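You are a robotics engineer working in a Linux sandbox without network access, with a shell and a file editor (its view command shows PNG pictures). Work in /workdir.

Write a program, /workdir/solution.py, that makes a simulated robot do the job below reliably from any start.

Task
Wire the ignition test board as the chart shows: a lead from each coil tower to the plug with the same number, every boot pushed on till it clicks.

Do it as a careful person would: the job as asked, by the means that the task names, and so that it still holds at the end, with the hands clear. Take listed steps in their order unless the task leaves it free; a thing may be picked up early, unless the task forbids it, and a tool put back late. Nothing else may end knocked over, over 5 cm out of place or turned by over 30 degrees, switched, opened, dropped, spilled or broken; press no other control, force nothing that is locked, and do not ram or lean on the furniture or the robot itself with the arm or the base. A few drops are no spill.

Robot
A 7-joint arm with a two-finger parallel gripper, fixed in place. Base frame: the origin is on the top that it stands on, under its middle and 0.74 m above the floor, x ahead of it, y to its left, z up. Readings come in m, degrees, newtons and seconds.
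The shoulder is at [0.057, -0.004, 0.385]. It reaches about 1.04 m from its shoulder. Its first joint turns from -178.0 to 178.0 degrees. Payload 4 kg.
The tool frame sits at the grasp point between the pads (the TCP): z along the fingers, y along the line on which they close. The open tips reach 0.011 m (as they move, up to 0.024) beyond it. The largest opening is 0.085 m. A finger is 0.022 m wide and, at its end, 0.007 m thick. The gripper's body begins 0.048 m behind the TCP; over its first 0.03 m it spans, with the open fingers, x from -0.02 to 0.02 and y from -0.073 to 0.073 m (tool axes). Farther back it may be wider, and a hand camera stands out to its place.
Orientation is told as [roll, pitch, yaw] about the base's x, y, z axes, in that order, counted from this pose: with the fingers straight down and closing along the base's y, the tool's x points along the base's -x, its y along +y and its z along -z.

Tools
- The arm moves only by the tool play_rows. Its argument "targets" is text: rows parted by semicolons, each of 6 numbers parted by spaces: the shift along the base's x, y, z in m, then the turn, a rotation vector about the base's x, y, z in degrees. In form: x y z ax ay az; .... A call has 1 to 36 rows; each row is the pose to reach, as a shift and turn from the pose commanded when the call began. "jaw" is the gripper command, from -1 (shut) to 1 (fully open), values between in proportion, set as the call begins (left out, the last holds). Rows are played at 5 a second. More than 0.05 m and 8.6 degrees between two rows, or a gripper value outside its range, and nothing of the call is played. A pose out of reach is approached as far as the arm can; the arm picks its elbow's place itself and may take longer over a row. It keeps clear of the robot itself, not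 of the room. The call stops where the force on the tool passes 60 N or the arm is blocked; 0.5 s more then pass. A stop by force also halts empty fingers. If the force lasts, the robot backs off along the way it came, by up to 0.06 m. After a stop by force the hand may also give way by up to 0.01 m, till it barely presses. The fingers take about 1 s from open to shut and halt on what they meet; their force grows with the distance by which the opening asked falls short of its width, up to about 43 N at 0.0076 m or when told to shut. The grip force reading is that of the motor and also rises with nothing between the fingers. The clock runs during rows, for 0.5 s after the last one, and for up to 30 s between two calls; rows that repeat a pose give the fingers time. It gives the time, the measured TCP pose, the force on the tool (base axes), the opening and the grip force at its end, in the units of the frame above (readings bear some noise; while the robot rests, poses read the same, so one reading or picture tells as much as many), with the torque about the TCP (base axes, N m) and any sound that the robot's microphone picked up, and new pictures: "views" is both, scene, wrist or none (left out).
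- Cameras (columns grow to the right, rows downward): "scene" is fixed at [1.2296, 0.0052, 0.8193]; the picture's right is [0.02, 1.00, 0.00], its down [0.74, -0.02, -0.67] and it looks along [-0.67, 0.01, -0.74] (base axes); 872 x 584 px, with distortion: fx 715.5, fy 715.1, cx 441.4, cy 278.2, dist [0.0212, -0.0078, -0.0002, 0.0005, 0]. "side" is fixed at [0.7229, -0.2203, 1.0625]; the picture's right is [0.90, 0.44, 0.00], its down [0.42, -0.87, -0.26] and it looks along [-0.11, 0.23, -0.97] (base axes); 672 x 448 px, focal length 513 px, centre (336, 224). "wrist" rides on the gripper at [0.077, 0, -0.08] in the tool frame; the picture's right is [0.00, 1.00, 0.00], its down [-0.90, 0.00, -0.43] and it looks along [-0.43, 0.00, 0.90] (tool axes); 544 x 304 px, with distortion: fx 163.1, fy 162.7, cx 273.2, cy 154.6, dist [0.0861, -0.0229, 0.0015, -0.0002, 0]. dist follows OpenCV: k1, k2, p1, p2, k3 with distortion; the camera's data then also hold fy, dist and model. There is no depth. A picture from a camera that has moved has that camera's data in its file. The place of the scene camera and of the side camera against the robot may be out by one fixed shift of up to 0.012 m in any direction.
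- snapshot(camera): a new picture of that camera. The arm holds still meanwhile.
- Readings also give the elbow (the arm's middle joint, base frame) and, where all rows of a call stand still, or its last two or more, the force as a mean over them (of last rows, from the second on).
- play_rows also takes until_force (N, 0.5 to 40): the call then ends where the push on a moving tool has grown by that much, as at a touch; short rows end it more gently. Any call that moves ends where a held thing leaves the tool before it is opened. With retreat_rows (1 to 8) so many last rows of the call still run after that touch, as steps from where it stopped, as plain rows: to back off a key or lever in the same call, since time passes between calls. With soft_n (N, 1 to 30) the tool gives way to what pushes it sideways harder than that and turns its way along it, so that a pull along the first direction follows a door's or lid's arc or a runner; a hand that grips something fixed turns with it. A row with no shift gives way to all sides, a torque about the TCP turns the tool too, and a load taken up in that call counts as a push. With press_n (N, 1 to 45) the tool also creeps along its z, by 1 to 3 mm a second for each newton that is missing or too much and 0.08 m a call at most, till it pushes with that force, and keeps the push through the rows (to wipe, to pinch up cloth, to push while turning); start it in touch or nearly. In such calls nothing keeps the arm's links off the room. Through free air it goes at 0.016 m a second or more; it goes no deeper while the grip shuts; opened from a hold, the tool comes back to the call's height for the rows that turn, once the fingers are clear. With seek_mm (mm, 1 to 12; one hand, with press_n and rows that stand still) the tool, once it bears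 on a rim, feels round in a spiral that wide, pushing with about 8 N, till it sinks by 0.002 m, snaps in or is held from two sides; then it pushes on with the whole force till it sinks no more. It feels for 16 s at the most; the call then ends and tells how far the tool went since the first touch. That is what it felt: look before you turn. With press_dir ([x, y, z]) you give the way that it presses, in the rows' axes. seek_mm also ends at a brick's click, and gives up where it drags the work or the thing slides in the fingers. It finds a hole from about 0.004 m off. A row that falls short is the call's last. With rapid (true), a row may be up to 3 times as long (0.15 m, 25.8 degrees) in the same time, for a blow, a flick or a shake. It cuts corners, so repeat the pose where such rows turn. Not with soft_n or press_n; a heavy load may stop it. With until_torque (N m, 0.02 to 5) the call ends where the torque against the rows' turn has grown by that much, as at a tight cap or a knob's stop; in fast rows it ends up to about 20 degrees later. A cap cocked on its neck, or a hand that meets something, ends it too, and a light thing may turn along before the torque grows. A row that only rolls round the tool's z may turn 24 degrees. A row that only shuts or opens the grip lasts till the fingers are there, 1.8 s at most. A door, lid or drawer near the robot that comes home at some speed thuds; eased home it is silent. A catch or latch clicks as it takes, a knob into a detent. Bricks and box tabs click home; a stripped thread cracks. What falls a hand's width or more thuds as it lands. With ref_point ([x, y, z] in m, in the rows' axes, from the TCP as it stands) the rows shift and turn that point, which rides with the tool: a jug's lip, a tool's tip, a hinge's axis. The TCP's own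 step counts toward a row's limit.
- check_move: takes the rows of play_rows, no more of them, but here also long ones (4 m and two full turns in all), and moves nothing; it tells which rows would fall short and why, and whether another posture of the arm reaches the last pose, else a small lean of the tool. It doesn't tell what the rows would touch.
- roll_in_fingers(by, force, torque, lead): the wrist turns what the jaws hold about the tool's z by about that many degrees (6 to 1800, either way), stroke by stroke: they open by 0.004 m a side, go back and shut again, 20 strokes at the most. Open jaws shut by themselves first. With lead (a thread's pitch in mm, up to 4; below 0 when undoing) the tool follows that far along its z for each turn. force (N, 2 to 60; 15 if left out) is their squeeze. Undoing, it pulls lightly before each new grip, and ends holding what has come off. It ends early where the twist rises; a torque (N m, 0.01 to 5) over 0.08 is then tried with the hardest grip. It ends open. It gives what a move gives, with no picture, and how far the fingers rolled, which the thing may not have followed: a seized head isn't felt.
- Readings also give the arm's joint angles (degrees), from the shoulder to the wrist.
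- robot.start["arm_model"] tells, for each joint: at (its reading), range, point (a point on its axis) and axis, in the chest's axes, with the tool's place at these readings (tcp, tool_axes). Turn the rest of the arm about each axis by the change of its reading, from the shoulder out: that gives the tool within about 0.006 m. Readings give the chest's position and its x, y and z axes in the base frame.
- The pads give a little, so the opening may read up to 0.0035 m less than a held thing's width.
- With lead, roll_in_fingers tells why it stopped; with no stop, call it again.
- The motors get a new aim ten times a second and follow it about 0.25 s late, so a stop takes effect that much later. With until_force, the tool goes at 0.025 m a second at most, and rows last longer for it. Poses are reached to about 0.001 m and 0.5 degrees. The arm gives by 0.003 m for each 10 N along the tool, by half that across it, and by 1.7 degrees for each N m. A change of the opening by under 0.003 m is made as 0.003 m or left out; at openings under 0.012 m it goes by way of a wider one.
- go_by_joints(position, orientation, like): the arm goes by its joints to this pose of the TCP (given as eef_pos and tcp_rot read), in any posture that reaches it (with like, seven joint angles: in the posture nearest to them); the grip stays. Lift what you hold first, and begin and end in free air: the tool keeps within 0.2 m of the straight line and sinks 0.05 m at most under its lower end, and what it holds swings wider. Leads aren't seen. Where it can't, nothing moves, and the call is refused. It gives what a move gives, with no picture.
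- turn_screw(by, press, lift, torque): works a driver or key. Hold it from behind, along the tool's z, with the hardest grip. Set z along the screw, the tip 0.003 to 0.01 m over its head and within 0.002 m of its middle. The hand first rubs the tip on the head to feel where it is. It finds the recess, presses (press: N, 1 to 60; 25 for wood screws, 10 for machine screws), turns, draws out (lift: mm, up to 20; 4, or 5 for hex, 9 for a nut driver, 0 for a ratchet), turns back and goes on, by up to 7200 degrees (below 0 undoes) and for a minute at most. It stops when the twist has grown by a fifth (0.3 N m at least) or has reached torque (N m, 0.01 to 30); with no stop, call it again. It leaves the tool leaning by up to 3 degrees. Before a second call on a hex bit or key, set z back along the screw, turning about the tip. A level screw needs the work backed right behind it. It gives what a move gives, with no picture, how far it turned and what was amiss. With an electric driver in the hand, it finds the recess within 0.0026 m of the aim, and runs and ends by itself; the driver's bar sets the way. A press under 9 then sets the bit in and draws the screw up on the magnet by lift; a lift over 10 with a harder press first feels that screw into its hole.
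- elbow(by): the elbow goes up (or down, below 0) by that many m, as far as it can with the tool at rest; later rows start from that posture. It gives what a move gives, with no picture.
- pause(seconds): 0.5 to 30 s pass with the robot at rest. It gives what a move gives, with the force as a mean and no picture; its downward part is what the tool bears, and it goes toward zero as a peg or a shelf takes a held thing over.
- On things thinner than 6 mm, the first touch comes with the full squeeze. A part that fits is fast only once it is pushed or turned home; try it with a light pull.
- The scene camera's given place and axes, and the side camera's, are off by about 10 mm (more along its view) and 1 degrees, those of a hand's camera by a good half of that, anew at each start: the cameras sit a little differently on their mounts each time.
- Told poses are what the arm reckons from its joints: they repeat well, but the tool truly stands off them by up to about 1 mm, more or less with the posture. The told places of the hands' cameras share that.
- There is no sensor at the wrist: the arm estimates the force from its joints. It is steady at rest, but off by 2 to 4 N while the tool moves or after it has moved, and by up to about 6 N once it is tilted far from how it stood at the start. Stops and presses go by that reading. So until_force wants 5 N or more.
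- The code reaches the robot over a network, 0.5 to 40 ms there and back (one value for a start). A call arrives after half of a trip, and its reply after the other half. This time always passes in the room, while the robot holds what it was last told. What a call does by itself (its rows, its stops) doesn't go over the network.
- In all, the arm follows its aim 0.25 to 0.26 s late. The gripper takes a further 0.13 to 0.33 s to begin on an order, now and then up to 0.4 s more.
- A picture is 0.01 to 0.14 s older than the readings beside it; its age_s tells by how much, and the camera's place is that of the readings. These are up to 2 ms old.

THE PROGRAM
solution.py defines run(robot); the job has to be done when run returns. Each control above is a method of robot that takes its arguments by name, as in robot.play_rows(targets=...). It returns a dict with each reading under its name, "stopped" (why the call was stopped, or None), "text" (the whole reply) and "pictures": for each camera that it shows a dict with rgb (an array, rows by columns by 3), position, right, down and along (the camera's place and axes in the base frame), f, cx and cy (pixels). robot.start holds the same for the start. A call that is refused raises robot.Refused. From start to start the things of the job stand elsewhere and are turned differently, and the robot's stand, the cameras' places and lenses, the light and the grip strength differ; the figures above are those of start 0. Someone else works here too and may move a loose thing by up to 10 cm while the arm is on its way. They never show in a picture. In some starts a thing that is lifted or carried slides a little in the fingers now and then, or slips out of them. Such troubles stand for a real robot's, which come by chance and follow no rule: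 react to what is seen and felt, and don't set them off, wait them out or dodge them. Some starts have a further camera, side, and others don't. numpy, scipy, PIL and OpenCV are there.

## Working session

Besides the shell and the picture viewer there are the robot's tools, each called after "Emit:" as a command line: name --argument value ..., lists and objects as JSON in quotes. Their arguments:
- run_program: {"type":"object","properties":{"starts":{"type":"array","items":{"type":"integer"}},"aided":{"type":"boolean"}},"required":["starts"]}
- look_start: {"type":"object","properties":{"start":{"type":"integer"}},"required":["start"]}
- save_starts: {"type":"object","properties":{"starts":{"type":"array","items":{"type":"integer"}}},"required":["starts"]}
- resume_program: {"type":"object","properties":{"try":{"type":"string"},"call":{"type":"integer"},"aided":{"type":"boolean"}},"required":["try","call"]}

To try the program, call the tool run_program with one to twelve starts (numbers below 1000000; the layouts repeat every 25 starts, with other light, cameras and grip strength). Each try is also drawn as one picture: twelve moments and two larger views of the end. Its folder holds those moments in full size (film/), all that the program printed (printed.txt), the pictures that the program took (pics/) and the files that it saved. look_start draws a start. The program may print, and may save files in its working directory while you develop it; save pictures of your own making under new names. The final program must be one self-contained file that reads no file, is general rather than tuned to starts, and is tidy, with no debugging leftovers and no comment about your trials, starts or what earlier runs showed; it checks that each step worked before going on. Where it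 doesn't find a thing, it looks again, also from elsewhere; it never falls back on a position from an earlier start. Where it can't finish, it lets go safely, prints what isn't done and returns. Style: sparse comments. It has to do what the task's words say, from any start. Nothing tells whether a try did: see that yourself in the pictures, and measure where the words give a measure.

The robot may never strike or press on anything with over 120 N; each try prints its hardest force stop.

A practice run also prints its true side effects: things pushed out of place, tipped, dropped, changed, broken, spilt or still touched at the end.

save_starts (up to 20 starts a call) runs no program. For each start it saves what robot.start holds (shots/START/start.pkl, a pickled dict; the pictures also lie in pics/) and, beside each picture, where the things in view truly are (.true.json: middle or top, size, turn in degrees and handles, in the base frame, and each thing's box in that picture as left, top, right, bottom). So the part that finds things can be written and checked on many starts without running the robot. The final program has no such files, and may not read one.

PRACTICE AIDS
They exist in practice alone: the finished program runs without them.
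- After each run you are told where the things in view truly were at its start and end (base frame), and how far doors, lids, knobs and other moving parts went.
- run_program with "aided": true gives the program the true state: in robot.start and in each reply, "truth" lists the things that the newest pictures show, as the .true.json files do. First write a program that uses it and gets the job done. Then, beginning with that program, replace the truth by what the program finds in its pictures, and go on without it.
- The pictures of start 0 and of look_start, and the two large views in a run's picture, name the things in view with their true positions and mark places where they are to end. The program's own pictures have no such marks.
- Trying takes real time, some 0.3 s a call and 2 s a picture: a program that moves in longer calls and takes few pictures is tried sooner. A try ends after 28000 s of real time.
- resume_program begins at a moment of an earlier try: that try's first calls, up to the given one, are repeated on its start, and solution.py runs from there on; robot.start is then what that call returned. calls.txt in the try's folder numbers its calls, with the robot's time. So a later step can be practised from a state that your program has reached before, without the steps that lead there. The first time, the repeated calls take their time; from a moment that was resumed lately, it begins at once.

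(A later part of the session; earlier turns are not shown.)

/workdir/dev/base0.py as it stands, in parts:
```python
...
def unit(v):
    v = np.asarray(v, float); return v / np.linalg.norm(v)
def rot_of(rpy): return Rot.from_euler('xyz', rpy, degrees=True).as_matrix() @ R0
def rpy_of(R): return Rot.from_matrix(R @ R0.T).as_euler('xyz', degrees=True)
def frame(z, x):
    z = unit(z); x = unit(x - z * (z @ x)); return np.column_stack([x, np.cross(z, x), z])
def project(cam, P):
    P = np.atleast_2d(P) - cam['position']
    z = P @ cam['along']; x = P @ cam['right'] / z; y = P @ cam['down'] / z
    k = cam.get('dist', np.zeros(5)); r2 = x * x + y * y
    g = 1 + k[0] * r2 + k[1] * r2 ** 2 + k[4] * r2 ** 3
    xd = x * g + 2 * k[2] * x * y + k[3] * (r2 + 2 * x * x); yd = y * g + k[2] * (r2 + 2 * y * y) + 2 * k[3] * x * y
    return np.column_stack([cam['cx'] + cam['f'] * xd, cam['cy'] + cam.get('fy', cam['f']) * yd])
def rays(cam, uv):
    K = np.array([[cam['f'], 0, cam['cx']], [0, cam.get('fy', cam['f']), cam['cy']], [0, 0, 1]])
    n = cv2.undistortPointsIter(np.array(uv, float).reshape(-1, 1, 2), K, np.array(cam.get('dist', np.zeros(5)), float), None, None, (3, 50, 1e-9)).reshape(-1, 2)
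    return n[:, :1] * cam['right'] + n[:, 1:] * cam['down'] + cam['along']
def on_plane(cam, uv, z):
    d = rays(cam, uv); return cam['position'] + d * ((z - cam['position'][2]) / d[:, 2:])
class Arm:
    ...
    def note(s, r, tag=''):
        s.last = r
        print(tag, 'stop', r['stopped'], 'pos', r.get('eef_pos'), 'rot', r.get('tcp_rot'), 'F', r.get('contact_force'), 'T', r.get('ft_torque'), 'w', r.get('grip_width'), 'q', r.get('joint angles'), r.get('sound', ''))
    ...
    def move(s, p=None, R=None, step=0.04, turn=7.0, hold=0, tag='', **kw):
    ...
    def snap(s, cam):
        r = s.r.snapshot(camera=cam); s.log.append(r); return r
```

Emit:
run_program --starts '[8]' --aided true

```text
start 8: the program ran to its end; ended at 19 s after 30 calls; force stops 0; side effects: none; picture: runs/002_start8/film.png
truly, at the start (base frame, m): ignition lead middle [0.739, -0.354, 0.005]; long plug boot middle [0.661, -0.483, 0.009], turned 137.0 degrees; short coil boot middle [0.626, -0.432, 0.011], turned 137.0 degrees; ignition lead middle [0.679, -0.229, 0.005]; long plug boot middle [0.618, -0.367, 0.009], turned 145.0 degrees; short coil boot middle [0.577, -0.322, 0.011], turned 145.0 degrees; ignition lead middle [0.321, 0.107, 0.005]; long plug boot middle [0.219, -0.004, 0.009], turned 126.0 degrees; short coil boot middle [0.195, 0.052, 0.011], turned 126.0 degrees; ignition lead middle [0.272, 0.216, 0.005]; long plug boot middle [0.175, 0.1, 0.009], turned 129.0 degrees; short coil boot middle [0.148, 0.156, 0.011], turned 129.0 degrees; wiring chart middle [0.315, -0.356, 0.133], turned 151.0 degrees
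truly, at the end (base frame, m): ignition lead middle [0.739, -0.354, 0.005]; long plug boot middle [0.661, -0.483, 0.009], turned 137.0 degrees; short coil boot middle [0.626, -0.432, 0.011], turned 137.0 degrees; ignition lead middle [0.679, -0.229, 0.005]; long plug boot middle [0.618, -0.367, 0.009], turned 145.0 degrees; short coil boot middle [0.577, -0.322, 0.011], turned 145.0 degrees; ignition lead middle [0.321, 0.107, 0.005]; long plug boot middle [0.219, -0.004, 0.009], turned 126.0 degrees; short coil boot middle [0.195, 0.052, 0.011], turned 126.0 degrees; ignition lead middle [0.272, 0.216, 0.005]; long plug boot middle [0.175, 0.1, 0.009], turned 129.0 degrees; short coil boot middle [0.148, 0.156, 0.011], turned 129.0 degrees; wiring chart middle [0.315, -0.356, 0.133], turned 151.0 degrees
e tool's z of: [0.0, -350.0]
chest position: [0.0, 0.0, 0.3848]
chest axes: [[1.0, 0.0, 0.0], [0.0, 1.0, 0.0], [0.0, 0.0, 1.0]]
look stop None pos [0.4409, -0.0951, 0.1511] rot [0.4, -3.1, -82.8] F [0.8, 0.0, -0.9] T [0.11, 0.05, 0.07] w 0.0851 q [30.2, 100.0, 119.4, 119.1, -85.2, 117.4, -175.5] 
clock: 14.4
eef_pos: [0.4409, -0.0951, 0.1511]
tcp_rot: [0.4, -3.1, -82.8]
contact_force: [0.8, 0.0, -0.9]
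ft_torque: [0.11, 0.05, 0.07]
grip_width: 0.0851
grasp_force: 0.1
joint angles: [30.2, 100.0, 119.4, 119.1, -85.2, 117.4, -175.5]
elbow: [0.425, 0.195, 0.307]
out of reach, approached as far as the arm can: row 1 (row 1: joint 6, 7 at its end (1 is at the shoulder); short by 0.005 m and 7.0 degrees)
joints allow a turn about the tool's z of: [0.0, -350.0]
chest position: [0.0, 0.0, 0.3848]
chest axes: [[1.0, 0.0, 0.0], [0.0, 1.0, 0.0], [0.0, 0.0, 1.0]]
look stop None pos [0.4409, -0.0951, 0.1511] rot [0.4, -3.1, -82.8] F [0.8, -0.2, -0.8] T [0.15, 0.04, 0.06] w 0.0851 q [30.2, 100.0, 119.4, 119.1, -85.2, 117.4, -175.5] 
clock: 15.2
eef_pos: [0.4409, -0.0951, 0.1511]
tcp_rot: [0.4, -3.1, -82.8]
contact_force: [0.8, -0.2, -0.8]
ft_torque: [0.15, 0.04, 0.06]
grip_width: 0.0851
grasp_force: 0.0
joint angles: [30.2, 100.0, 119.4, 119.1, -85.2, 117.4, -175.5]
elbow: [0.425, 0.195, 0.307]
out of reach, approached as far as the arm can: row 1 (row 1: joint 6, 7 at its end (1 is at the shoulder); short by 0.004 m and 7.0 degrees)
joints allow a turn about the tool's z of: [0.0, -350.0]
chest position: [0.0, 0.0, 0.3848]
chest axes: [[1.0, 0.0, 0.0], [0.0, 1.0, 0.0], [0.0, 0.0, 1.0]]
look stop None pos [0.4409, -0.0951, 0.1511] rot [0.4, -3.1, -82.8] F [0.7, -0.2, -0.9] T [0.14, 0.02, 0.05] w 0.0851 q [30.2, 100.0, 119.4, 119.1, -85.2, 117.4, -175.5] 
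clock: 15.9
eef_pos: [0.4409, -0.0951, 0.1511]
tcp_rot: [0.4, -3.1, -82.8]
contact_force: [0.7, -0.2, -0.9]
ft_torque: [0.14, 0.02, 0.05]
grip_width: 0.0851
grasp_force: 0.0
joint angles: [30.2, 100.0, 119.4, 119.1, -85.2, 117.4, -175.5]
elbow: [0.425, 0.195, 0.307]
out of reach, approached as far as the arm can: row 1 (row 1: joint 6, 7 at its end (1 is at the shoulder); short by 0.004 m and 7.0 degrees)
joints allow a turn about the tool's z of: [0.0, -350.0]
chest position: [0.0, 0.0, 0.3848]
chest axes: [[1.0, 0.0, 0.0], [0.0, 1.0, 0.0], [0.0, 0.0, 1.0]]
 stop None pos [0.4409, -0.0951, 0.151] rot [0.4, -3.1, -82.8] F [0.7, -0.2, -0.8] T [0.13, 0.03, 0.07] w 0.0207 q [30.2, 100.0, 119.4, 119.1, -85.2, 117.4, -175.5]
```

```bash
cd /workdir; ls -R runs/002_start8 | head -70; head -c 5000 runs/002_start8/printed.txt; cat runs/002_start8/calls.txt | cut -c1-200 | head
```

```text
runs/002_start8:
calls.txt
film
film.png
log.pkl
pics
printed.txt
solution.py

runs/002_start8/film:
00_0s.png
01_0s.png
02_6s.png
03_6s.png
04_11s.png
05_11s.png
06_19s.png
07_19s.png
08_19s.png
09_19s.png
10_19s.png
11_19s.png

runs/002_start8/pics:
000_scene.json
000_scene.png
000_side.json
000_side.png
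000_wrist.json
000_wrist.png
003_wrist.json
003_wrist.png
005_wrist.json
005_wrist.png
008_wrist.json
008_wrist.png
010_wrist.json
010_wrist.png
012_wrist.json
012_wrist.png
014_wrist.json
014_wrist.png
017_wrist.json
017_wrist.png
019_wrist.json
019_wrist.png
021_wrist.json
021_wrist.png
023_wrist.json
023_wrist.png
025_wrist.json
025_wrist.png
027_wrist.json
027_wrist.png
029_wrist.json
029_wrist.png
032_wrist.json
032_wrist.png
033_scene.json
033_scene.png
/workdir/runs/002_start8 ['.link', 'solution.py', 'printed.txt', 'pics'] True 3.13.15 (main, Aug  5 2026, 12:25:43) [GCC 15.3.0] 2 ['Refused', '__class__', '__delattr__', '__dict__', '__dir__', '__doc__', '__eq__', '__firstlineno__', '__format__', '__ge__', '__getattr__', '__getattribute__', '__getstate__', '__gt__', '__hash__', '__init__', '__init_subclass__', '__le__', '__lt__', '__module__', '__ne__', '__new__', '__reduce__', '__reduce_ex__', '__repr__', '__setattr__', '__sizeof__', '__static_attributes__', '__str__', '__subclasshook__', '__weakref__', '_answer', '_n', 'start']
[[ 0.48614329 -0.33741577  0.006     ]
 [ 0.24558504 -0.09568635  0.006     ]
 [ 0.41517059  0.06992599  0.006     ]
 [ 0.65251699 -0.16637005  0.006     ]]
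[ 0.44985398 -0.13238655  0.006     ] [-0.70701741  0.70719614  0.        ] [-0.70719614 -0.70701741  0.        ]
 stop None pos [0.4496, -0.1324, 0.3058] rot [0.1, -0.2, 0.0] F [0.9, -2.9, 0.3] T [0.32, -0.02, -0.04] w 0.0851 q [20.0, 26.7, 55.9, 103.1, -24.8, 63.3, -135.4] 
look stop None pos [0.4841, -0.1323, 0.2001] rot [0.0, 25.5, 0.0] F [3.4, -2.4, 2.5] T [0.49, 0.06, -0.19] w 0.0851 q [10.5, 56.0, 48.1, 77.8, -25.7, 84.5, -141.8] 
taken dict_keys(['stopped', 'text', 'taken', 'truth', 'pictures'])
look stop None pos [0.4748, -0.1567, 0.1204] rot [0.0, 25.3, -45.0] F [2.3, -0.7, 1.2] T [0.06, 0.14, 0.21] w 0.0851 q [-1.2, 63.9, 49.4, 81.3, -45.2, 83.6, -165.2] 
look stop None pos [0.4417, -0.1244, 0.1399] rot [0.0, 5.4, -45.1] F [2.3, -2.8, -0.6] T [0.48, 0.45, 0.11] w 0.0851 q [15.1, 49.7, 55.1, 111.0, -51.7, 55.2, -157.3] 
look stop None pos [0.4004, -0.0829, 0.1625] rot [0.2, -10.4, -45.0] F [1.7, -1.4, -2.3] T [0.26, 0.03, 0.13] w 0.0851 q [32.2, 37.2, 57.4, 133.5, -63.8, 29.1, -150.3] 
look stop None pos [0.4419, -0.0957, 0.1507] rot [0.4, -3.2, -82.3] F [-0.4, -1.6, -1.3] T [0.18, -0.21, 0.05] w 0.0851 q [31.0, 98.5, 117.5, 118.9, -84.7, 115.0, -175.2] 
look stop None pos [0.4408, -0.0951, 0.1512] rot [0.4, -3.1, -82.9] F [0.9, -0.1, -0.8] T [0.12, 0.05, 0.06] w 0.0851 q [30.2, 100.0, 119.4, 119.1, -85.2, 117.4, -175.5] 
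clock: 10.6
eef_pos: [0.4408, -0.0951, 0.1512]
tcp_rot: [0.4, -3.1, -82.9]
contact_force: [0.9, -0.1, -0.8]
ft_torque: [0.12, 0.05, 0.06]
grip_width: 0.0851
grasp_force: 0.0
joint angles: [30.2, 100.0, 119.4, 119.1, -85.2, 117.4, -175.5]
elbow: [0.4249, 0.1949, 0.306]
out of reach, approached as far as the arm can: row 1 (row 1: joint 6, 7 at its end (1 is at the shoulder); short by 0.005 m and 6.0 degrees)
joints allow a turn about the tool's z of: [0.0, -350.0]
chest position: [0.0, 0.0, 0.3848]
chest axes: [[1.0, 0.0, 0.0], [0.0, 1.0, 0.0], [0.0, 0.0, 1.0]]
look stop None pos [0.4409, -0.0951, 0.1511] rot [0.4, -3.1, -82.8] F [0.7, 0.0, -0.8] T [0.11, 0.03, 0.08] w 0.0851 q [30.2, 100.0, 119.4, 119.1, -85.2, 117.4, -175.5] 
clock: 11.4
eef_pos: [0.4409, -0.0951, 0.1511]
tcp_rot: [0.4, -3.1, -82.8]
contact_force: [0.7, 0.0, -0.8]
ft_torque: [0.11, 0.03, 0.08]
grip_width: 0.0851
grasp_force: 0.2
joint angles: [30.2, 100.0, 119.4, 119.1, -85.2, 117.4, -175.5]
elbow: [0.4249, 0.1949, 0.306]
out of reach, approached as far as the arm can: row 1 (row 1: joint 6, 7 at its end (1 is at the shoulder); short by 0.007 m and 7.0 degrees)
joints allow a turn about the tool's z of: [0.0, -350.0]
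chest position: [0.0, 0.0, 0.3848]
chest axes: [[1.0, 0.0, 0.0], [0.0, 1.0, 0.0], [0.0, 0.0, 1.0]]
look stop None pos [0.4409, -0.0951, 0.1511] rot [0.4, -3.1, -82.8] F [0.7, -0.2, -0.9] T [0.13, 0.03, 0.07] w 0.0851 q [30.2, 100.0, 119.4, 119.1, -85.2, 117.4, -175.5] 
clock: 12.1
eef_pos: [0.4409, -0.0951, 0.1511]
tcp_rot: [0.4, -3.1, -82.8]
contact_force: [0.7, -0.2, -0.9]
ft_torque: [0.13, 0.03, 0.07]
grip_width: 0.0851
grasp_force: 0.1
joint angles: [30.2, 100.0, 119.4, 119.1, -85.2, 117.4, -175.5]
elbow: [0.425, 0.195, 0.307]
out of reach, approached as far as the arm can: row 1 (row 1: joint 6, 7 at its end (1 is at the shoulder); short by 0.008 m and 7.0 degrees)
joints allow a turn about the tool's z of: [0.0, -350.0]
chest position: [0.0, 0.0, 0.3848]
chest axes: [[1.0, 0.0, 0.0], [0.0, 1.0, 0.0], [0.0, 0.0, 1.0]]
look stop None pos [0.4409, -0.0951, 0.1511] rot [0.4, -3.1, -82.8] F [0.7, 0.0, -0.9] T [0.11, 0.03, 0.07] w 0.0851 q [30.2, 100.0, 119.4, 119.1, -85.2, 117.4, -175.5] 
clock: 12.9
eef_pos: [0.4409, -0.0951, 0.1511]
tcp_rot: [0.4, -3.1, -82.8]
contact_force: [0.7, 0.0, -0.9]
ft_torque: [0.11, 0.03, 0.07]
grip_width: 0.0851
grasp_force: 0.1
joint angles: [30.2, 100.0, 119.4, 119.1, -85.2, 117.4, -175.5]
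elbow: [0.425, 0.195, 0.307]
out of reach, approached as far as the arm can: row 1 (row 1: joint 6, 7 at its end (1 is at the shoulder); short by 0.014 m and 7.0 degrees)
joints allow a turn about the tool's z of: [0.0, -350.0]
chest position: [0.0, 0.0, 0.3848]
chest axes: [[1.0, 0.0, 0.0], [0.0, 1.0, 0.0], [0.0, 0.0, 1.0]]
look stop None pos [0.4409, -0.0951, 0.1511] rot [0.4, -3.1, -82.8] F [0.9, -0.1, -0.8] T [0.11, 0.06, 0.07] w 0.0851 q [30.2, 11 1.2 s play_rows
2 2.6 s play_rows
3 2.7 s snapshot
4 4.6 s play_rows
5 4.6 s snapshot
6 5.7 s play_rows
7 5.8 s snapshot
8 6.9 s play_rows
9 6.9 s snapshot
10 9.9 s play_rows
```

```bash
cd /workdir; cat > dev/mont.py <<'E'
import sys,cv2,numpy as np
def mont(files,cols,scale,out,gamma=1.0):
    ims=[cv2.imread(f) if isinstance(f,str) else f for f in files]
    h=max(i.shape[0] for i in ims); w=max(i.shape[1] for i in ims)
    o=[]
    for f,i in zip(files,ims):
        s=min(h/i.shape[0],w/i.shape[1])*scale
        i=cv2.resize(i,None,fx=s,fy=s,interpolation=cv2.INTER_CUBIC if s>1 else cv2.INTER_AREA)
        c=np.zeros((int(h*scale)+2,int(w*scale)+2,3),'uint8'); c[:i.shape[0],:i.shape[1]]=i
        if gamma!=1: c=(255*(c/255.)**gamma).astype('uint8')
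        if isinstance(f,str): cv2.putText(c,f.split('/')[-1][:-4],(3,14),0,0.45,(0,255,255),1)
        o.append(c)
    while len(o)%cols: o.append(o[0]*0)
    cv2.imwrite(out,np.vstack([np.hstack(o[i:i+cols]) for i in range(0,len(o),cols)]))
if __name__=='__main__': mont(sys.argv[3:],int(sys.argv[1]),float(sys.argv[2]),'/workdir/view/a.png')
E
cd runs/002_start8/pics; python3 /workdir/dev/mont.py 2 1.5 005_wrist.png 008_wrist.png 010_wrist.png 032_wrist.png
```

```text
(no output)
```

View /workdir/view/a.png

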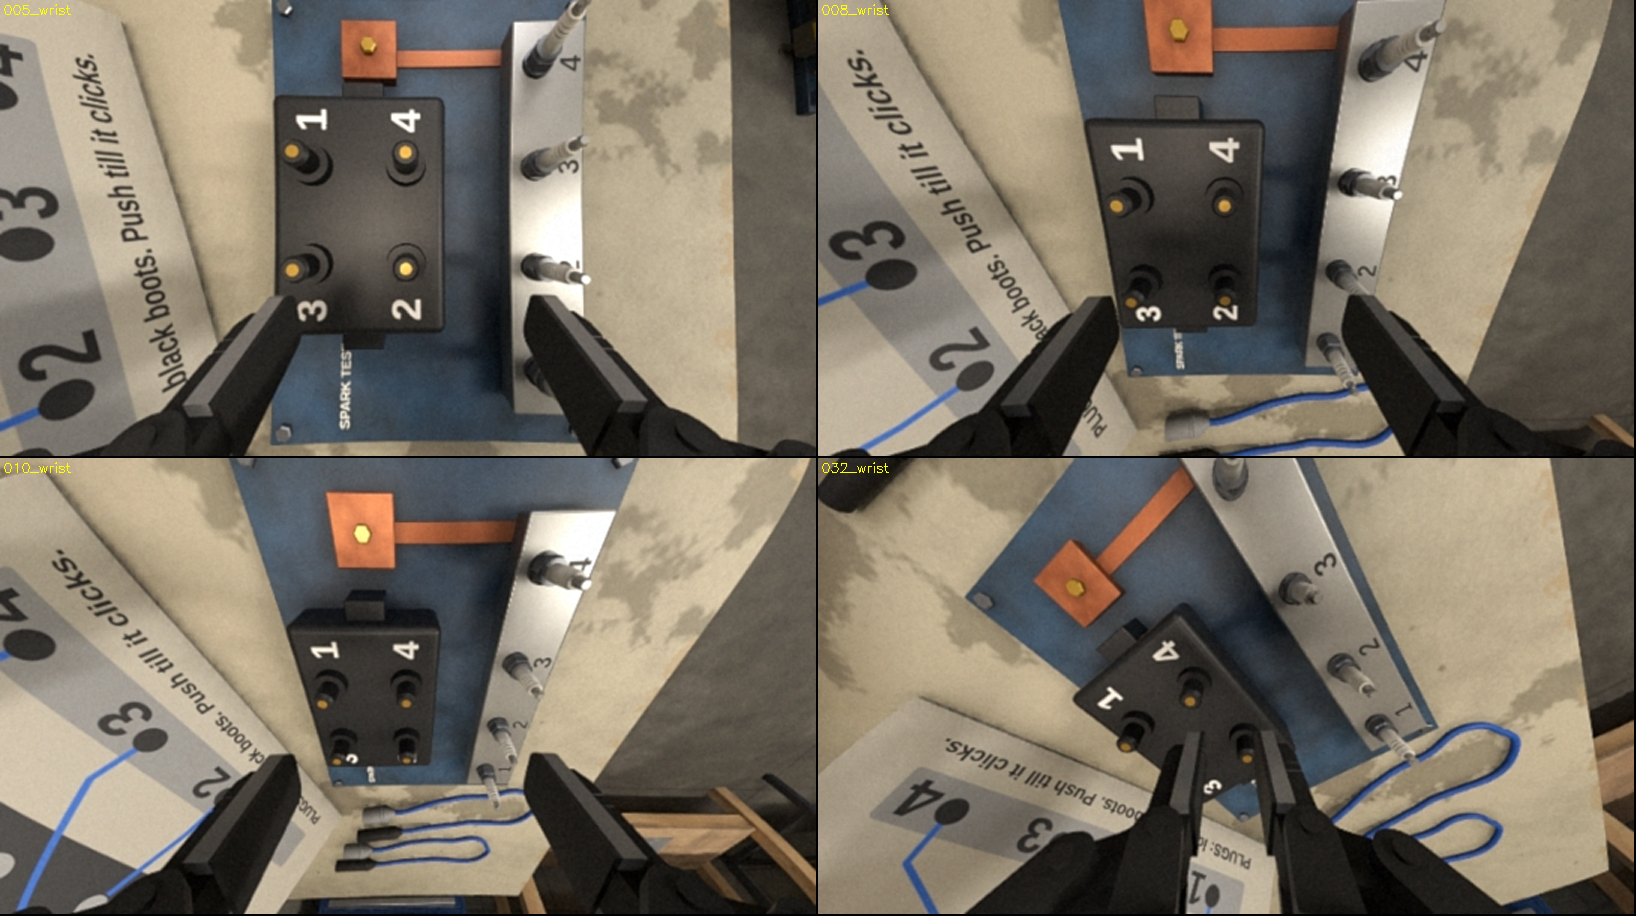

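```bash
cd /workdir; cat > dev/kin0.py <<'E'
class Kin:
    def __init__(s, start):
        m = start['arm_model']; C = np.array(start['chest axes']).T; o = np.array(start['chest position'])
        s.at = np.radians(m['at']); s.lo, s.hi = np.radians(np.array(m['range'])).T
        s.pt = np.array(m['point']) @ C.T + o
        s.ax = np.array([unit(C @ a) for a in m['axis']])
        s.tcp = C @ m['tcp'] + o
        u, _, v = np.linalg.svd(C @ np.array(m['tool_axes']).T); s.Rt = u @ v
        s.K = np.array([np.cross(np.eye(3), a) for a in s.ax]); s.K2 = s.K @ s.K
    def fk(s, q):
        q = np.atleast_2d(q); n = len(q); d = q - s.at
        R = np.broadcast_to(np.eye(3), (n, 3, 3)); t = np.zeros((n, 3)); P = np.empty((n, 7, 3)); A = np.empty((n, 7, 3))
        for i in range(7):
            P[:, i] = R @ s.pt[i] + t; A[:, i] = R @ s.ax[i]
            R = R @ (np.eye(3) + np.sin(d[:, i, None, None]) * s.K[i] + (1 - np.cos(d[:, i, None, None])) * s.K2[i])
            t = P[:, i] - R @ s.pt[i]
        return R @ s.tcp + t, R @ s.Rt, P, A
    def ik(s, p, R, q0, iters=40, margin=np.radians(3)):
        q = np.array(np.atleast_2d(q0), float)
        for _ in range(iters):
            pp, RR, P, A = s.fk(q)
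            e = np.concatenate([p - pp, 0.3 * Rot.from_matrix(R @ RR.transpose(0, 2, 1)).as_rotvec()], 1)
            if np.abs(e).max() < 2e-4: break
            J = np.concatenate([np.cross(A, pp[:, None] - P), 0.3 * A], 2).transpose(0, 2, 1)
            for _ in range(2):
                dq = (J.transpose(0, 2, 1) @ np.linalg.solve(J @ J.transpose(0, 2, 1) + 4e-4 * np.eye(6), e[..., None]))[..., 0]
                stuck = ((q <= s.lo + margin + 1e-9) & (dq < 0)) | ((q >= s.hi - margin - 1e-9) & (dq > 0))
                if not stuck.any(): break
                J = J * ~stuck[:, None, :]
            dq *= np.minimum(1, 0.4 / (np.abs(dq).max(1, keepdims=True) + 1e-12))
            q = np.clip(q + dq, s.lo + margin, s.hi - margin)
        return q, np.linalg.norm(e, axis=1)
    def postures(s, p, R, n=60, seed=0):
        g = np.random.default_rng(seed); q0 = g.uniform(s.lo, s.hi, (n, 7)) * 0.8
        q0[:, 1] = np.abs(q0[:, 1]) * 0.7
        q, e = s.ik(p, R, q0); return q[e < 1e-3]
E
cat > /tmp/t.py <<'E'
exec(open('dev/base0.py').read()); exec(open('dev/kin0.py').read())
s=pickle.load(open('shots/8/start.pkl','rb')); k=Kin(s)
np.set_printoptions(precision=3,suppress=True,linewidth=150)
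p,R,P,A=k.fk(np.zeros(7)); print(p,R,P,A)
p,R,P,A=k.fk(np.radians([30.2, 100.0, 119.4, 119.1, -85.2, 117.4, -175.5])); print(p,rpy_of(R[0]),P[0,3])
t=time.time(); q=k.postures(np.array([.45,-.13,.1]),rot_of([0,40,120])); print(time.time()-t,len(q)); print(np.degrees(q[:20]))
E
python3 /tmp/t.py
```

```text
[[0.06  0.001 1.429]] [[[-1. -0.  0.]
  [ 0. -1. -0.]
  [ 0. -0.  1.]]] [[[ 0.06   0.     0.256]
  [ 0.06  -0.005  0.385]
  [ 0.06  -0.012  0.595]
  [ 0.06  -0.005  0.806]
  [ 0.06   0.001  1.014]
  [ 0.06   0.001  1.12 ]
  [ 0.06   0.001  1.287]]] [[[ 0.  0.  1.]
  [ 0.  1.  0.]
  [ 0.  0. -1.]
  [-0.  1.  0.]
  [ 0.  0. -1.]
  [-0.  1.  0.]
  [-0.  0. -1.]]]
[[ 0.441 -0.095  0.151]] [  0.403  -3.095 -82.933] [0.425 0.195 0.306]
0.017400264739990234 50
[[ -29.376   70.454  -54.111  133.76   112.058   89.475 -165.898]
 [  45.569   65.649   53.38   136.37    23.73   -19.395 -103.314]
 [  17.664   51.438   12.794  135.511  -55.557  -33.972  -16.848]
 [ -12.28    55.925  -27.381  134.436  -67.547  -63.293    3.511]
 [  55.874  123.     111.642  136.773 -107.634   88.008    8.531]
 [  53.849   78.734   69.707  136.574   56.585  -32.875 -140.097]
 [ -36.987   87.04   -71.9    133.693  -64.148 -112.015   23.348]
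 [ -20.2     60.798  -38.969  134.036  111.582   73.587 -172.   ]
 [  -4.414   52.962  -16.584  134.709  -66.023  -54.652   -0.715]
 [   7.728   51.012   -0.524  135.017  117.916   42.916  172.   ]
 [  42.637   62.698   48.317  136.324 -172.      18.014   93.273]
 [  23.659   52.607   20.736  135.61   130.315   28.75   155.852]
 [ -20.2     60.798  -38.969  134.036  111.582   73.587 -172.   ]
 [  55.922  122.867  111.539  136.627   72.408  -87.823 -171.551]
 [  24.207   52.751   21.483  135.631  131.029   28.28   155.012]
 [-152.974  -55.078 -148.491  134.48   -32.492  -22.908  -39.076]
 [ -20.2     60.798  -38.969  134.036  111.582   73.587 -172.   ]
 [  36.043   57.756   38.386  136.124  -21.426  -19.38   -55.288]
 [  52.306   75.49    66.046  136.658 -128.485   29.072   45.862]
 [  55.889  122.955  111.64   136.626   72.407  -87.939 -171.595]]
```

```bash
cd /workdir; cat > dev/e2.py <<'E'
def run(robot):
    a = Arm(robot); k = Kin(robot.start)
    cam = robot.start['pictures']['scene']
    C = on_plane(cam, [(279,339),(410,243),(508,295),(384,406)], 0.006)
    c = C.mean(0); ex = unit(C[1]-C[0]+C[2]-C[3]); ey = np.cross(Z, ex)
    def goto(p, R):
        Q = k.postures(p, R, 100); q = np.radians(a.last['joint angles'])
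        if not len(Q): print('no ik'); return False
        _,_,P,_ = k.fk(Q)
        lim = np.minimum(Q-k.lo, k.hi-Q).min(1)
        cost = 0.1*np.abs(Q-q).sum(1) - 3*P[:,3,2] - 2*np.minimum(lim,0.5)
        b = Q[cost.argmin()]
        try:
            r = robot.go_by_joints(position=[float(v) for v in p], orientation=[float(v) for v in rpy_of(R)], like=[float(v) for v in np.degrees(b)])
        except robot.Refused as e:
            print('refused', e); return False
        print('want', np.degrees(b).round(0), r['clock']); a.note(r, 'go'); a.p = np.array(p); a.R = R
        return True
    def look(campos, target, xdir):
        al = unit(target - campos); xd = unit(xdir - al*(al@xdir))
        z = 0.903*al + 0.43*xd; x = -0.43*al + 0.903*xd
        R = frame(z, x); p = campos - R @ np.array([0.077,0,-0.08])
        hi = a.p.copy(); hi[2] = 0.32
        a.move(hi)
        hi = p.copy(); hi[2] = 0.32
        if goto(hi, R):
            a.move(p, hold=1); r = a.snap('wrist'); r['tcp'] = (a.last['eef_pos'], a.last['tcp_rot']); return r
    B = lambda x,y,z: c + x*ex + y*ey + z*Z
    look(B(0,-0.02,0.24), B(0,0,0), ex)
    look(B(0,-0.02,0.24), B(0,0,0), -ex)
    look(B(0,-0.08,0.24), B(0,0,0), -ey)
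    look(B(0,-0.16,0.18), B(0,0,0), -ey)
    look(B(0.07,-0.16,0.16), B(0.07,0,0.02), -ey)
    look(B(-0.07,-0.16,0.16), B(-0.07,0,0.02), -ey)
    look(B(0.04,-0.19,0.11), B(0.04,0,0.06), -ey)
    look(B(-0.04,-0.19,0.11), B(-0.04,0,0.06), -ey)
    look(B(-0.15,0,0.14), B(0,0.02,0.04), -ex)
    look(B(0.16,0,0.14), B(0,0.02,0.04), ex)
    look(B(-0.15,-0.14,0.2), B(0,0,0.04), unit(-ex-ey))
    look(B(0.15,-0.14,0.2), B(0,0,0.04), unit(ex-ey))
    look(B(0,-0.08,0.34), B(0,0,0), -ey)
    print(a.last['text'])
    a.snap('scene')
    pickle.dump(a.log, open('log.pkl','wb'))
E
cat dev/base0.py dev/kin0.py dev/e2.py > solution.py
```

```text
(no output)
```

Emit:
run_program --starts '[8]'

```text
start 8: the program ran to its end; ended at 111 s after 53 calls; force stops 0; side effects: none; picture: runs/003_start8/film.png
truly, at the start (base frame, m): ignition lead middle [0.739, -0.354, 0.005]; long plug boot middle [0.661, -0.483, 0.009], turned 137.0 degrees; short coil boot middle [0.626, -0.432, 0.011], turned 137.0 degrees; ignition lead middle [0.679, -0.229, 0.005]; long plug boot middle [0.618, -0.367, 0.009], turned 145.0 degrees; short coil boot middle [0.577, -0.322, 0.011], turned 145.0 degrees; ignition lead middle [0.321, 0.107, 0.005]; long plug boot middle [0.219, -0.004, 0.009], turned 126.0 degrees; short coil boot middle [0.195, 0.052, 0.011], turned 126.0 degrees; ignition lead middle [0.272, 0.216, 0.005]; long plug boot middle [0.175, 0.1, 0.009], turned 129.0 degrees; short coil boot middle [0.148, 0.156, 0.011], turned 129.0 degrees; wiring chart middle [0.315, -0.356, 0.133], turned 151.0 degrees
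truly, at the end (base frame, m): ignition lead middle [0.739, -0.354, 0.005]; long plug boot middle [0.661, -0.483, 0.009], turned 137.0 degrees; short coil boot middle [0.626, -0.432, 0.011], turned 137.0 degrees; ignition lead middle [0.679, -0.229, 0.005]; long plug boot middle [0.618, -0.367, 0.009], turned 145.0 degrees; short coil boot middle [0.577, -0.322, 0.011], turned 145.0 degrees; ignition lead middle [0.321, 0.107, 0.005]; long plug boot middle [0.219, -0.004, 0.009], turned 126.0 degrees; short coil boot middle [0.195, 0.052, 0.011], turned 126.0 degrees; ignition lead middle [0.272, 0.216, 0.005]; long plug boot middle [0.175, 0.1, 0.009], turned 129.0 degrees; short coil boot middle [0.148, 0.156, 0.011], turned 129.0 degrees; wiring chart middle [0.315, -0.356, 0.133], turned 151.0 degrees
[0.39, 0.11, -0.11] w 0.0851 q [-22.0, 47.6, 2.8, 58.4, -3.2, 106.2, -23.4] 
want [-26.  11. -42. 127.  55.  52.  85.] 88.6
go stop None pos [0.4093, -0.0991, 0.3205] rot [-13.2, -31.4, -38.1] F [1.1, -1.0, -2.5] T [0.01, 0.08, 0.1] w 0.0851 q [-24.0, 10.7, -39.6, 127.1, 54.9, 51.2, 85.1] 
 stop None pos [0.409, -0.0984, 0.1189] rot [-13.2, -31.4, -38.1] F [0.3, -2.5, -1.3] T [0.22, 0.0, 0.0] w 0.0851 q [-8.7, 47.9, -27.2, 138.5, 104.2, 53.7, 24.1] 
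 stop None pos [0.409, -0.0984, 0.3202] rot [-13.1, -31.4, -38.0] F [-1.2, 1.6, -3.7] T [-0.37, -0.44, 0.24] w 0.0851 q [-21.6, 10.1, -36.8, 127.2, 54.3, 50.5, 85.7] 
want [-15.  53.  -5.  45.   7. 109.  13.] 96.7
go stop None pos [0.5504, -0.1379, 0.3198] rot [-2.7, -26.4, -178.8] F [-0.6, 1.3, 0.4] T [-0.05, -0.23, 0.13] w 0.0851 q [-15.7, 52.9, -6.5, 45.1, 8.2, 108.6, 12.0] 
 stop None pos [0.5502, -0.1377, 0.1683] rot [-2.7, -26.5, -178.7] F [3.0, -0.7, 0.7] T [0.18, 0.02, -0.1] w 0.0851 q [-15.8, 61.1, -5.8, 56.6, 8.2, 89.1, 10.4] 
 stop None pos [0.5504, -0.1382, 0.3191] rot [-2.7, -26.4, -178.7] F [1.9, -0.6, -0.5] T [0.2, 0.12, -0.1] w 0.0851 q [-15.4, 52.9, -5.5, 45.3, 7.6, 108.3, 12.4] 
want [ -6.  22. -29. 107.  39.  68.  48.] 104.5
go stop None pos [0.4447, -0.0318, 0.32] rot [2.8, -26.5, -91.2] F [1.5, -0.3, -1.3] T [0.07, -0.01, -0.15] w 0.0851 q [-5.4, 21.3, -28.1, 107.0, 38.5, 67.9, 48.5] 
 stop None pos [0.4443, -0.0318, 0.1685] rot [2.8, -26.6, -91.2] F [1.4, 0.3, 0.2] T [0.11, 0.29, 0.02] w 0.0851 q [1.8, 37.9, -19.7, 116.9, 54.3, 49.1, 26.5] 
 stop None pos [0.4443, -0.0326, 0.3201] rot [2.9, -26.4, -91.1] F [1.0, 0.3, -4.6] T [-0.4, 0.06, -0.07] w 0.0851 q [-4.7, 20.9, -26.8, 107.3, 38.1, 67.3, 49.0] 
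want [-47.  20. -30. 103.  -1.  54.  65.] 110.2
go stop None pos [0.4652, -0.1172, 0.3203] rot [0.1, 12.0, -134.8] F [0.2, 1.3, -2.5] T [0.15, -0.1, 0.15] w 0.0851 q [-46.1, 20.1, -28.7, 103.1, -1.6, 53.8, 65.4] 
 stop None pos [0.4657, -0.1167, 0.2516] rot [-0.1, 12.3, -135.3] F [1.0, -1.0, -1.5] T [0.21, 0.01, 0.18] w 0.0851 q [-44.3, 26.2, -26.8, 109.5, 0.5, 41.6, 64.8] 
clock: 111.3
eef_pos: [0.4657, -0.1167, 0.2516]
tcp_rot: [-0.1, 12.3, -135.3]
contact_force: [1.0, -1.0, -1.5]
ft_torque: [0.21, 0.01, 0.18]
grip_width: 0.0851
grasp_force: 0.2
joint angles: [-44.3, 26.2, -26.8, 109.5, 0.5, 41.6, 64.8]
elbow: [0.1868, -0.1321, 0.7641]
joints allow a turn about the tool's z of: [300.0, -170.0]
chest position: [0.0, 0.0, 0.3848]
chest axes: [[1.0, 0.0, 0.0], [0.0, 1.0, 0.0], [0.0, 0.0, 1.0]]
```

```bash
cd /workdir; grep -E "^want|^go|no ik|refus" runs/003_start8/printed.txt | sed -E 's/ stop None pos.* q / q /' | head -30; cd runs/003_start8/pics; python3 /workdir/dev/mont.py 3 1.0 $(ls *wrist.png | tail -n +2 | head -12)
```

```text
want [-26.  42.  -5.  66.  -3.  97. 155.] 16.5
go q [-25.9, 42.2, -5.7, 66.3, -2.2, 96.7, 154.8] 
want [ -8.   8. -11. 122.  37.  41. -73.] 31.9
go q [-3.8, 7.7, -6.5, 122.7, 36.0, 40.5, -72.1] 
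want [-27.  18.  -6. 102.  -5.  57.  69.] 44.2
go q [-28.6, 18.6, -8.6, 101.7, -4.4, 57.4, 67.5] 
want [-3. 30. -0. 85. 13. 77. 44.] 49.6
go q [-3.8, 30.0, -0.9, 84.7, 12.7, 76.4, 43.9] 
want [ 7. 28.  3. 92. 14. 79. 36.] 54.1
go q [6.4, 27.6, 1.9, 91.6, 14.1, 79.3, 35.4] 
want [-5. 40.  2. 69. 17. 86. 48.] 59.3
go q [-4.2, 40.4, 3.1, 68.4, 15.9, 86.5, 48.7] 
want [ 19.  49.  16.  69.  18. 103.  39.] 64.3
go q [18.6, 48.8, 14.8, 68.7, 19.1, 103.0, 38.0] 
want [ 16.  57.  28.  54.  14. 106.  52.] 69.2
go q [16.0, 57.1, 27.6, 53.9, 14.8, 105.9, 51.6] 
want [-23.  48.   1.  58.  -2. 106. -24.] 77.2
go q [-22.5, 47.6, 1.5, 58.4, -2.6, 106.2, -24.0] 
want [-26.  11. -42. 127.  55.  52.  85.] 88.6
go q [-24.0, 10.7, -39.6, 127.1, 54.9, 51.2, 85.1] 
want [-15.  53.  -5.  45.   7. 109.  13.] 96.7
go q [-15.7, 52.9, -6.5, 45.1, 8.2, 108.6, 12.0] 
want [ -6.  22. -29. 107.  39.  68.  48.] 104.5
go q [-5.4, 21.3, -28.1, 107.0, 38.5, 67.9, 48.5] 
want [-47.  20. -30. 103.  -1.  54.  65.] 110.2
go q [-46.1, 20.1, -28.7, 103.1, -1.6, 53.8, 65.4] 
```

View /workdir/view/a.png

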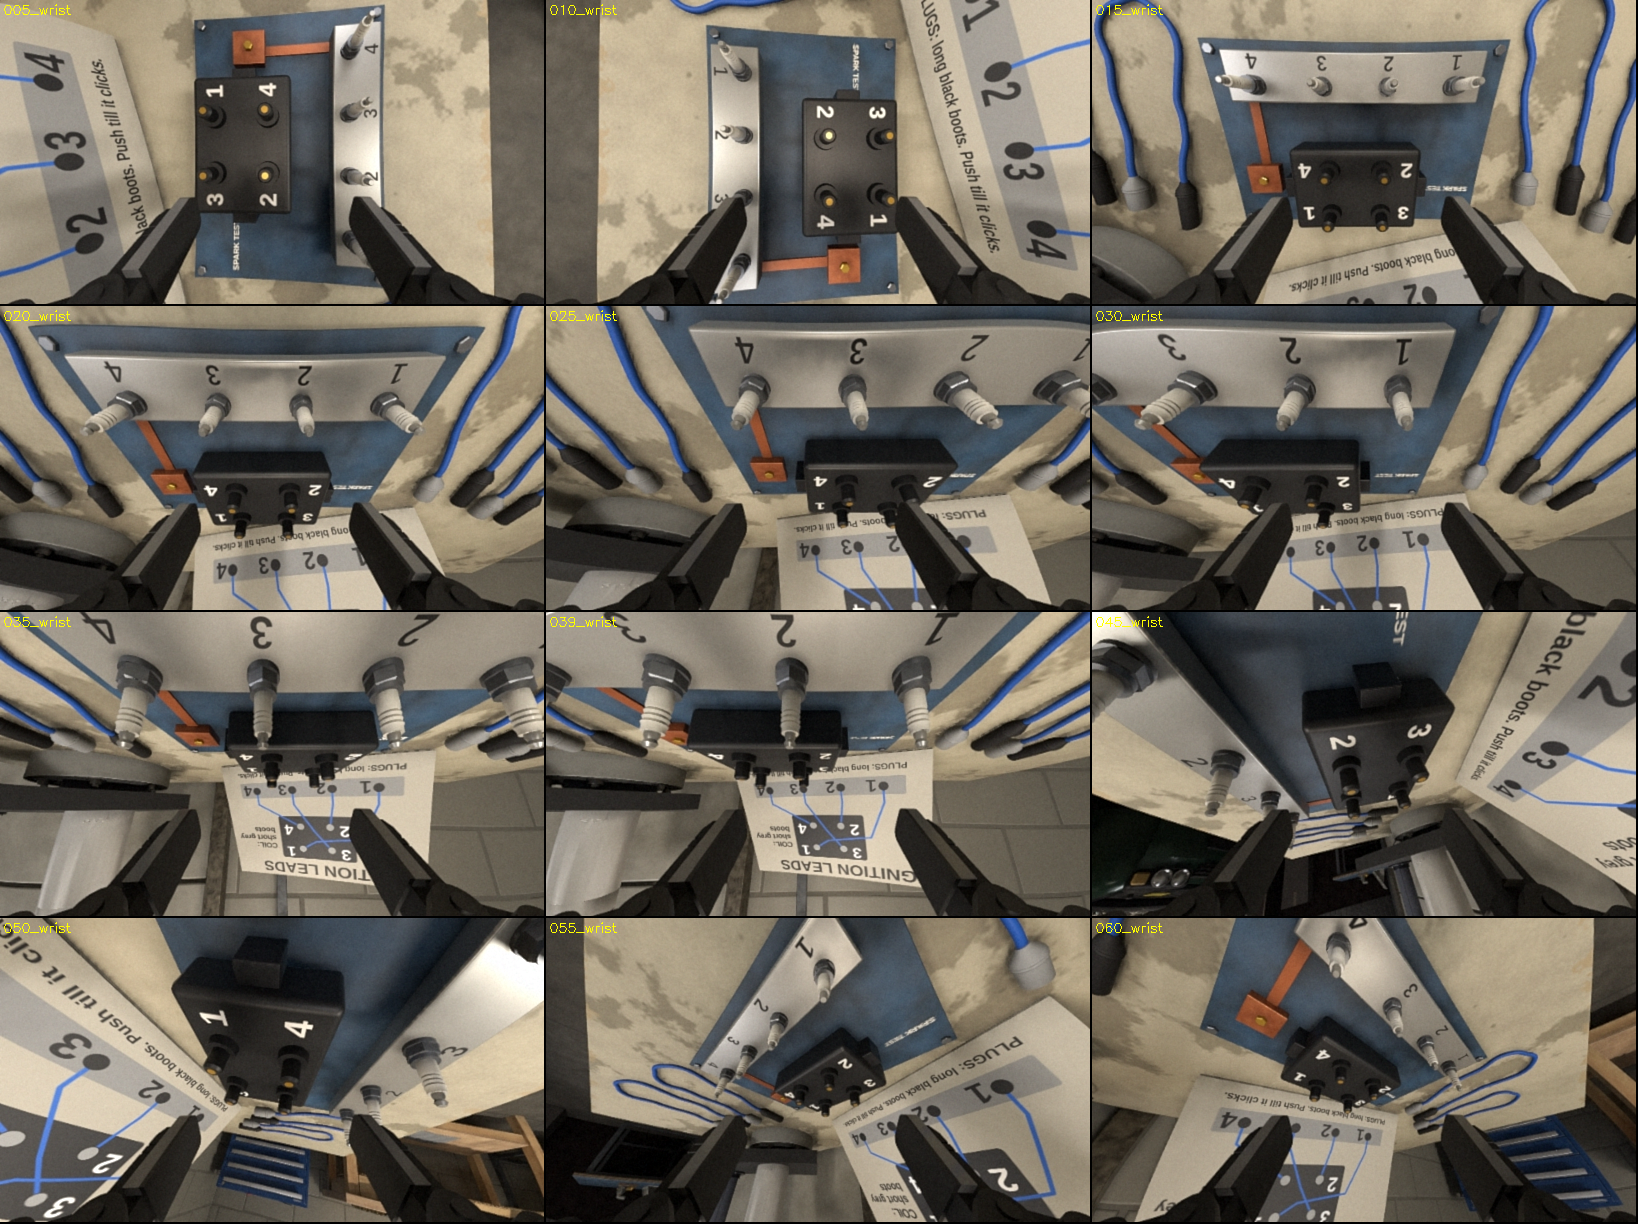

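```bash
cd /workdir; cat > /tmp/t.py <<'E'
exec(open('dev/base0.py').read())
from scipy.optimize import least_squares
np.set_printoptions(precision=4,suppress=True,linewidth=150)
L=[r['pictures']['wrist'] for r in pickle.load(open('runs/003_start8/log.pkl','rb')) if 'wrist' in r['pictures']]
W,H=546,306
obs={ # montage coordinates
't1':[(204,110),(890,201),(1332,227),(238,531),(237,1098),(1296,1095)],
't2':[(264,176),(829,135),(1384,180),(291,507),(1352,795),(1321,505)],
't3':[(203,176),(890,135),(1381,227),(288,531),(1403,804)],
't4':[(264,110),(829,201),(1325,180),(234,507),(289,1084),(848,503),(1336,1077)],
'nut':[(247,46),(845,267),(1264,181),(171,487),(769,475),(1260,1020),(198,742)],
'p4':[(377,14),(1221,80),(88,431),(736,424),(123,743)],
'p3':[(369,101),(1313,86),(207,430),(860,424),(263,745),(1144,423),(650,744)],
'p2':[(371,183),(719,131),(1393,88),(309,431),(997,424),(396,743),(1285,425),(791,745)],
'p1':[(719,48),(1482,84),(418,431),(1407,426),(922,743),(823,1000)],
'cBL':[(195,276),(896,38),(957,1036)],'cBR':[(196,20),(898,291),(1201,1028)],
'cFR':[(385,5),(1199,38),(28,327)],'cFL':[(707,26),(1510,40),(485,327)],
'sBL':[(202,270),(888,45),(949,1033)],'sBR':[(202,27),(891,285),(1211,1027)],'sFR':[(1209,48),(46,343)],'sFL':[(1499,50),(466,345),(715,37)],
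'rFR':[(1219,51),(65,355),(689,322)],'rFL':[(1485,53),(446,356),(1455,325),(708,47)],'rBR':[(1232,100),(334,26),(722,404)],'rBL':[(1473,102),(758,47),(1441,408),(862,958)],
'cuFL':[(265,64),(828,248),(1280,165)],'cuBL':[(233,64),(861,247),(1283,193)],'cuFR':[(265,31),(828,284),(1247,165)],
}
def corr(cam,x):
    A=np.column_stack([cam['right'],cam['down'],cam['along']]); u,_,v=np.linalg.svd(A); A=u@v
    c=dict(cam); c['position']=cam['position']+A@x[:3]; B=A@Rot.from_rotvec(x[3:6]).as_matrix(); c['right'],c['down'],c['along']=B.T; return c
names=list(obs); O=[(k,(y//H)*3+x//W,x%W,y%H) for k,n in enumerate(names) for x,y in obs[n]]
def tri(n):
    A=0;b=0
    for x,y in obs[n]:
        c=L[(y//H)*3+x//W]; d=unit(rays(c,[(x%W,y%H)])[0]); M=np.eye(3)-np.outer(d,d); A=A+M; b=b+M@c['position']
    return np.linalg.solve(A,b)
x0=np.r_[np.zeros(6),np.concatenate([tri(n) for n in names])]
def res(x):
    C=[corr(c,x) for c in L]; P=x[6:].reshape(-1,3)
    return np.r_[np.concatenate([project(C[i],P[k])[0]-(u,v) for k,i,u,v in O]),x[:3]/0.01,x[3:6]/0.02]
s=least_squares(res,x0,loss='soft_l1',x_scale=0.01); print(s.x[:3],np.degrees(s.x[3:6]),np.median(np.abs(s.fun)))
P=dict(zip(names,s.x[6:].reshape(-1,3)))
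ex=unit((P['p4']-P['p1']+P['cBR']-P['cBL']+P['cFR']-P['cFL'])*[1,1,0]); ey=np.cross(Z,ex); c=np.mean([P[k] for k in ['cBL','cBR','cFL','cFR']],0)*[1,1,0]
print(c,np.degrees(np.arctan2(ex[1],ex[0])))
for n in names: print(n,np.array([ex,ey,Z])@(P[n]-c))
r=s.fun[:-6].reshape(-1,2)
for o,e in zip(O,r):
    if np.abs(e).max()>2: print(names[o[0]],o[1:],e)
E
python3 /tmp/t.py
```

```text
[-0.002  -0.0008  0.0199] [0.2758 0.5255 0.4179] 0.5678681949200381
[ 0.4527 -0.1142  0.    ] 134.64499510230874
t1 [0.0291 0.0663 0.0868]
t2 [-0.0288  0.018   0.0775]
t3 [-0.0262  0.0607  0.094 ]
t4 [0.0318 0.0185 0.0755]
nut [0.1269 0.0464 0.0211]
p4 [ 0.1078 -0.0727  0.0744]
p3 [ 0.037  -0.073   0.0745]
p2 [-0.0335 -0.0735  0.0751]
p1 [-0.1031 -0.0735  0.0752]
cBL [-0.1717  0.1218  0.0033]
cBR [0.1707 0.1194 0.006 ]
cFR [ 0.1716 -0.1198  0.0059]
cFL [-0.1707 -0.1214  0.0034]
sBL [-0.166   0.1136 -0.0011]
sBR [0.1634 0.1118 0.0045]
sFR [ 0.1619 -0.1098  0.0092]
sFL [-0.158  -0.1106  0.0086]
rFR [ 0.1376 -0.1051  0.0251]
rFL [-0.1313 -0.1078  0.0276]
rBR [ 0.1402 -0.0563  0.0245]
rBL [-0.134  -0.0567  0.0281]
cuFL [0.106  0.0254 0.0163]
cuBL [0.1053 0.0661 0.0198]
cuFR [0.1473 0.0251 0.0164]
t1 (0, 204, 110) [3.9386 1.0953]
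t1 (1, 344, 201) [-4.1477  0.44  ]
t1 (2, 240, 227) [-4.05    0.4925]
t1 (3, 238, 225) [ 1.2804 10.3605]
t1 (9, 237, 180) [-16.4878 -11.5828]
t1 (11, 204, 177) [22.8781  8.9571]
t2 (3, 291, 201) [0.6111 3.3005]
t2 (8, 260, 183) [-0.1036 -2.6968]
t2 (5, 229, 199) [-8.5699 -0.2075]
t3 (0, 203, 176) [ 7.8691 -0.1816]
t3 (1, 344, 135) [-6.9914  2.3342]
t3 (3, 288, 225) [-0.1773 14.3965]
t3 (8, 311, 192) [ 8.3799 -0.8117]
t4 (3, 234, 201) [-1.3176  2.3748]
t4 (9, 289, 166) [ 0.1665 -2.0695]
t4 (11, 244, 159) [4.6075 3.442 ]
p4 (0, 377, 14) [-5.5434  2.0654]
p3 (2, 221, 86) [-2.3209 -4.0592]
p3 (3, 207, 124) [-3.3949  1.9544]
p3 (4, 314, 118) [2.0216 0.2094]
p2 (1, 173, 131) [ 4.1774 -1.2521]
p2 (2, 301, 88) [ 1.7571 -5.8791]
p1 (1, 173, 48) [ 2.1841 -1.2592]
p1 (2, 390, 84) [-1.8537 -3.0964]
sFL (3, 466, 39) [-2.8781 -0.2644]
sFL (1, 169, 37) [-0.4527 -3.269 ]
rFR (4, 143, 16) [-1.3328  3.5006]
rFL (2, 393, 53) [ 0.9755 -4.6705]
rFL (3, 446, 50) [-1.6358 -2.1909]
rBL (2, 381, 102) [ 3.4729 -0.1297]
rBL (5, 349, 102) [-10.1349  -0.3461]
rBL (10, 316, 40) [2.2456 0.1146]
```

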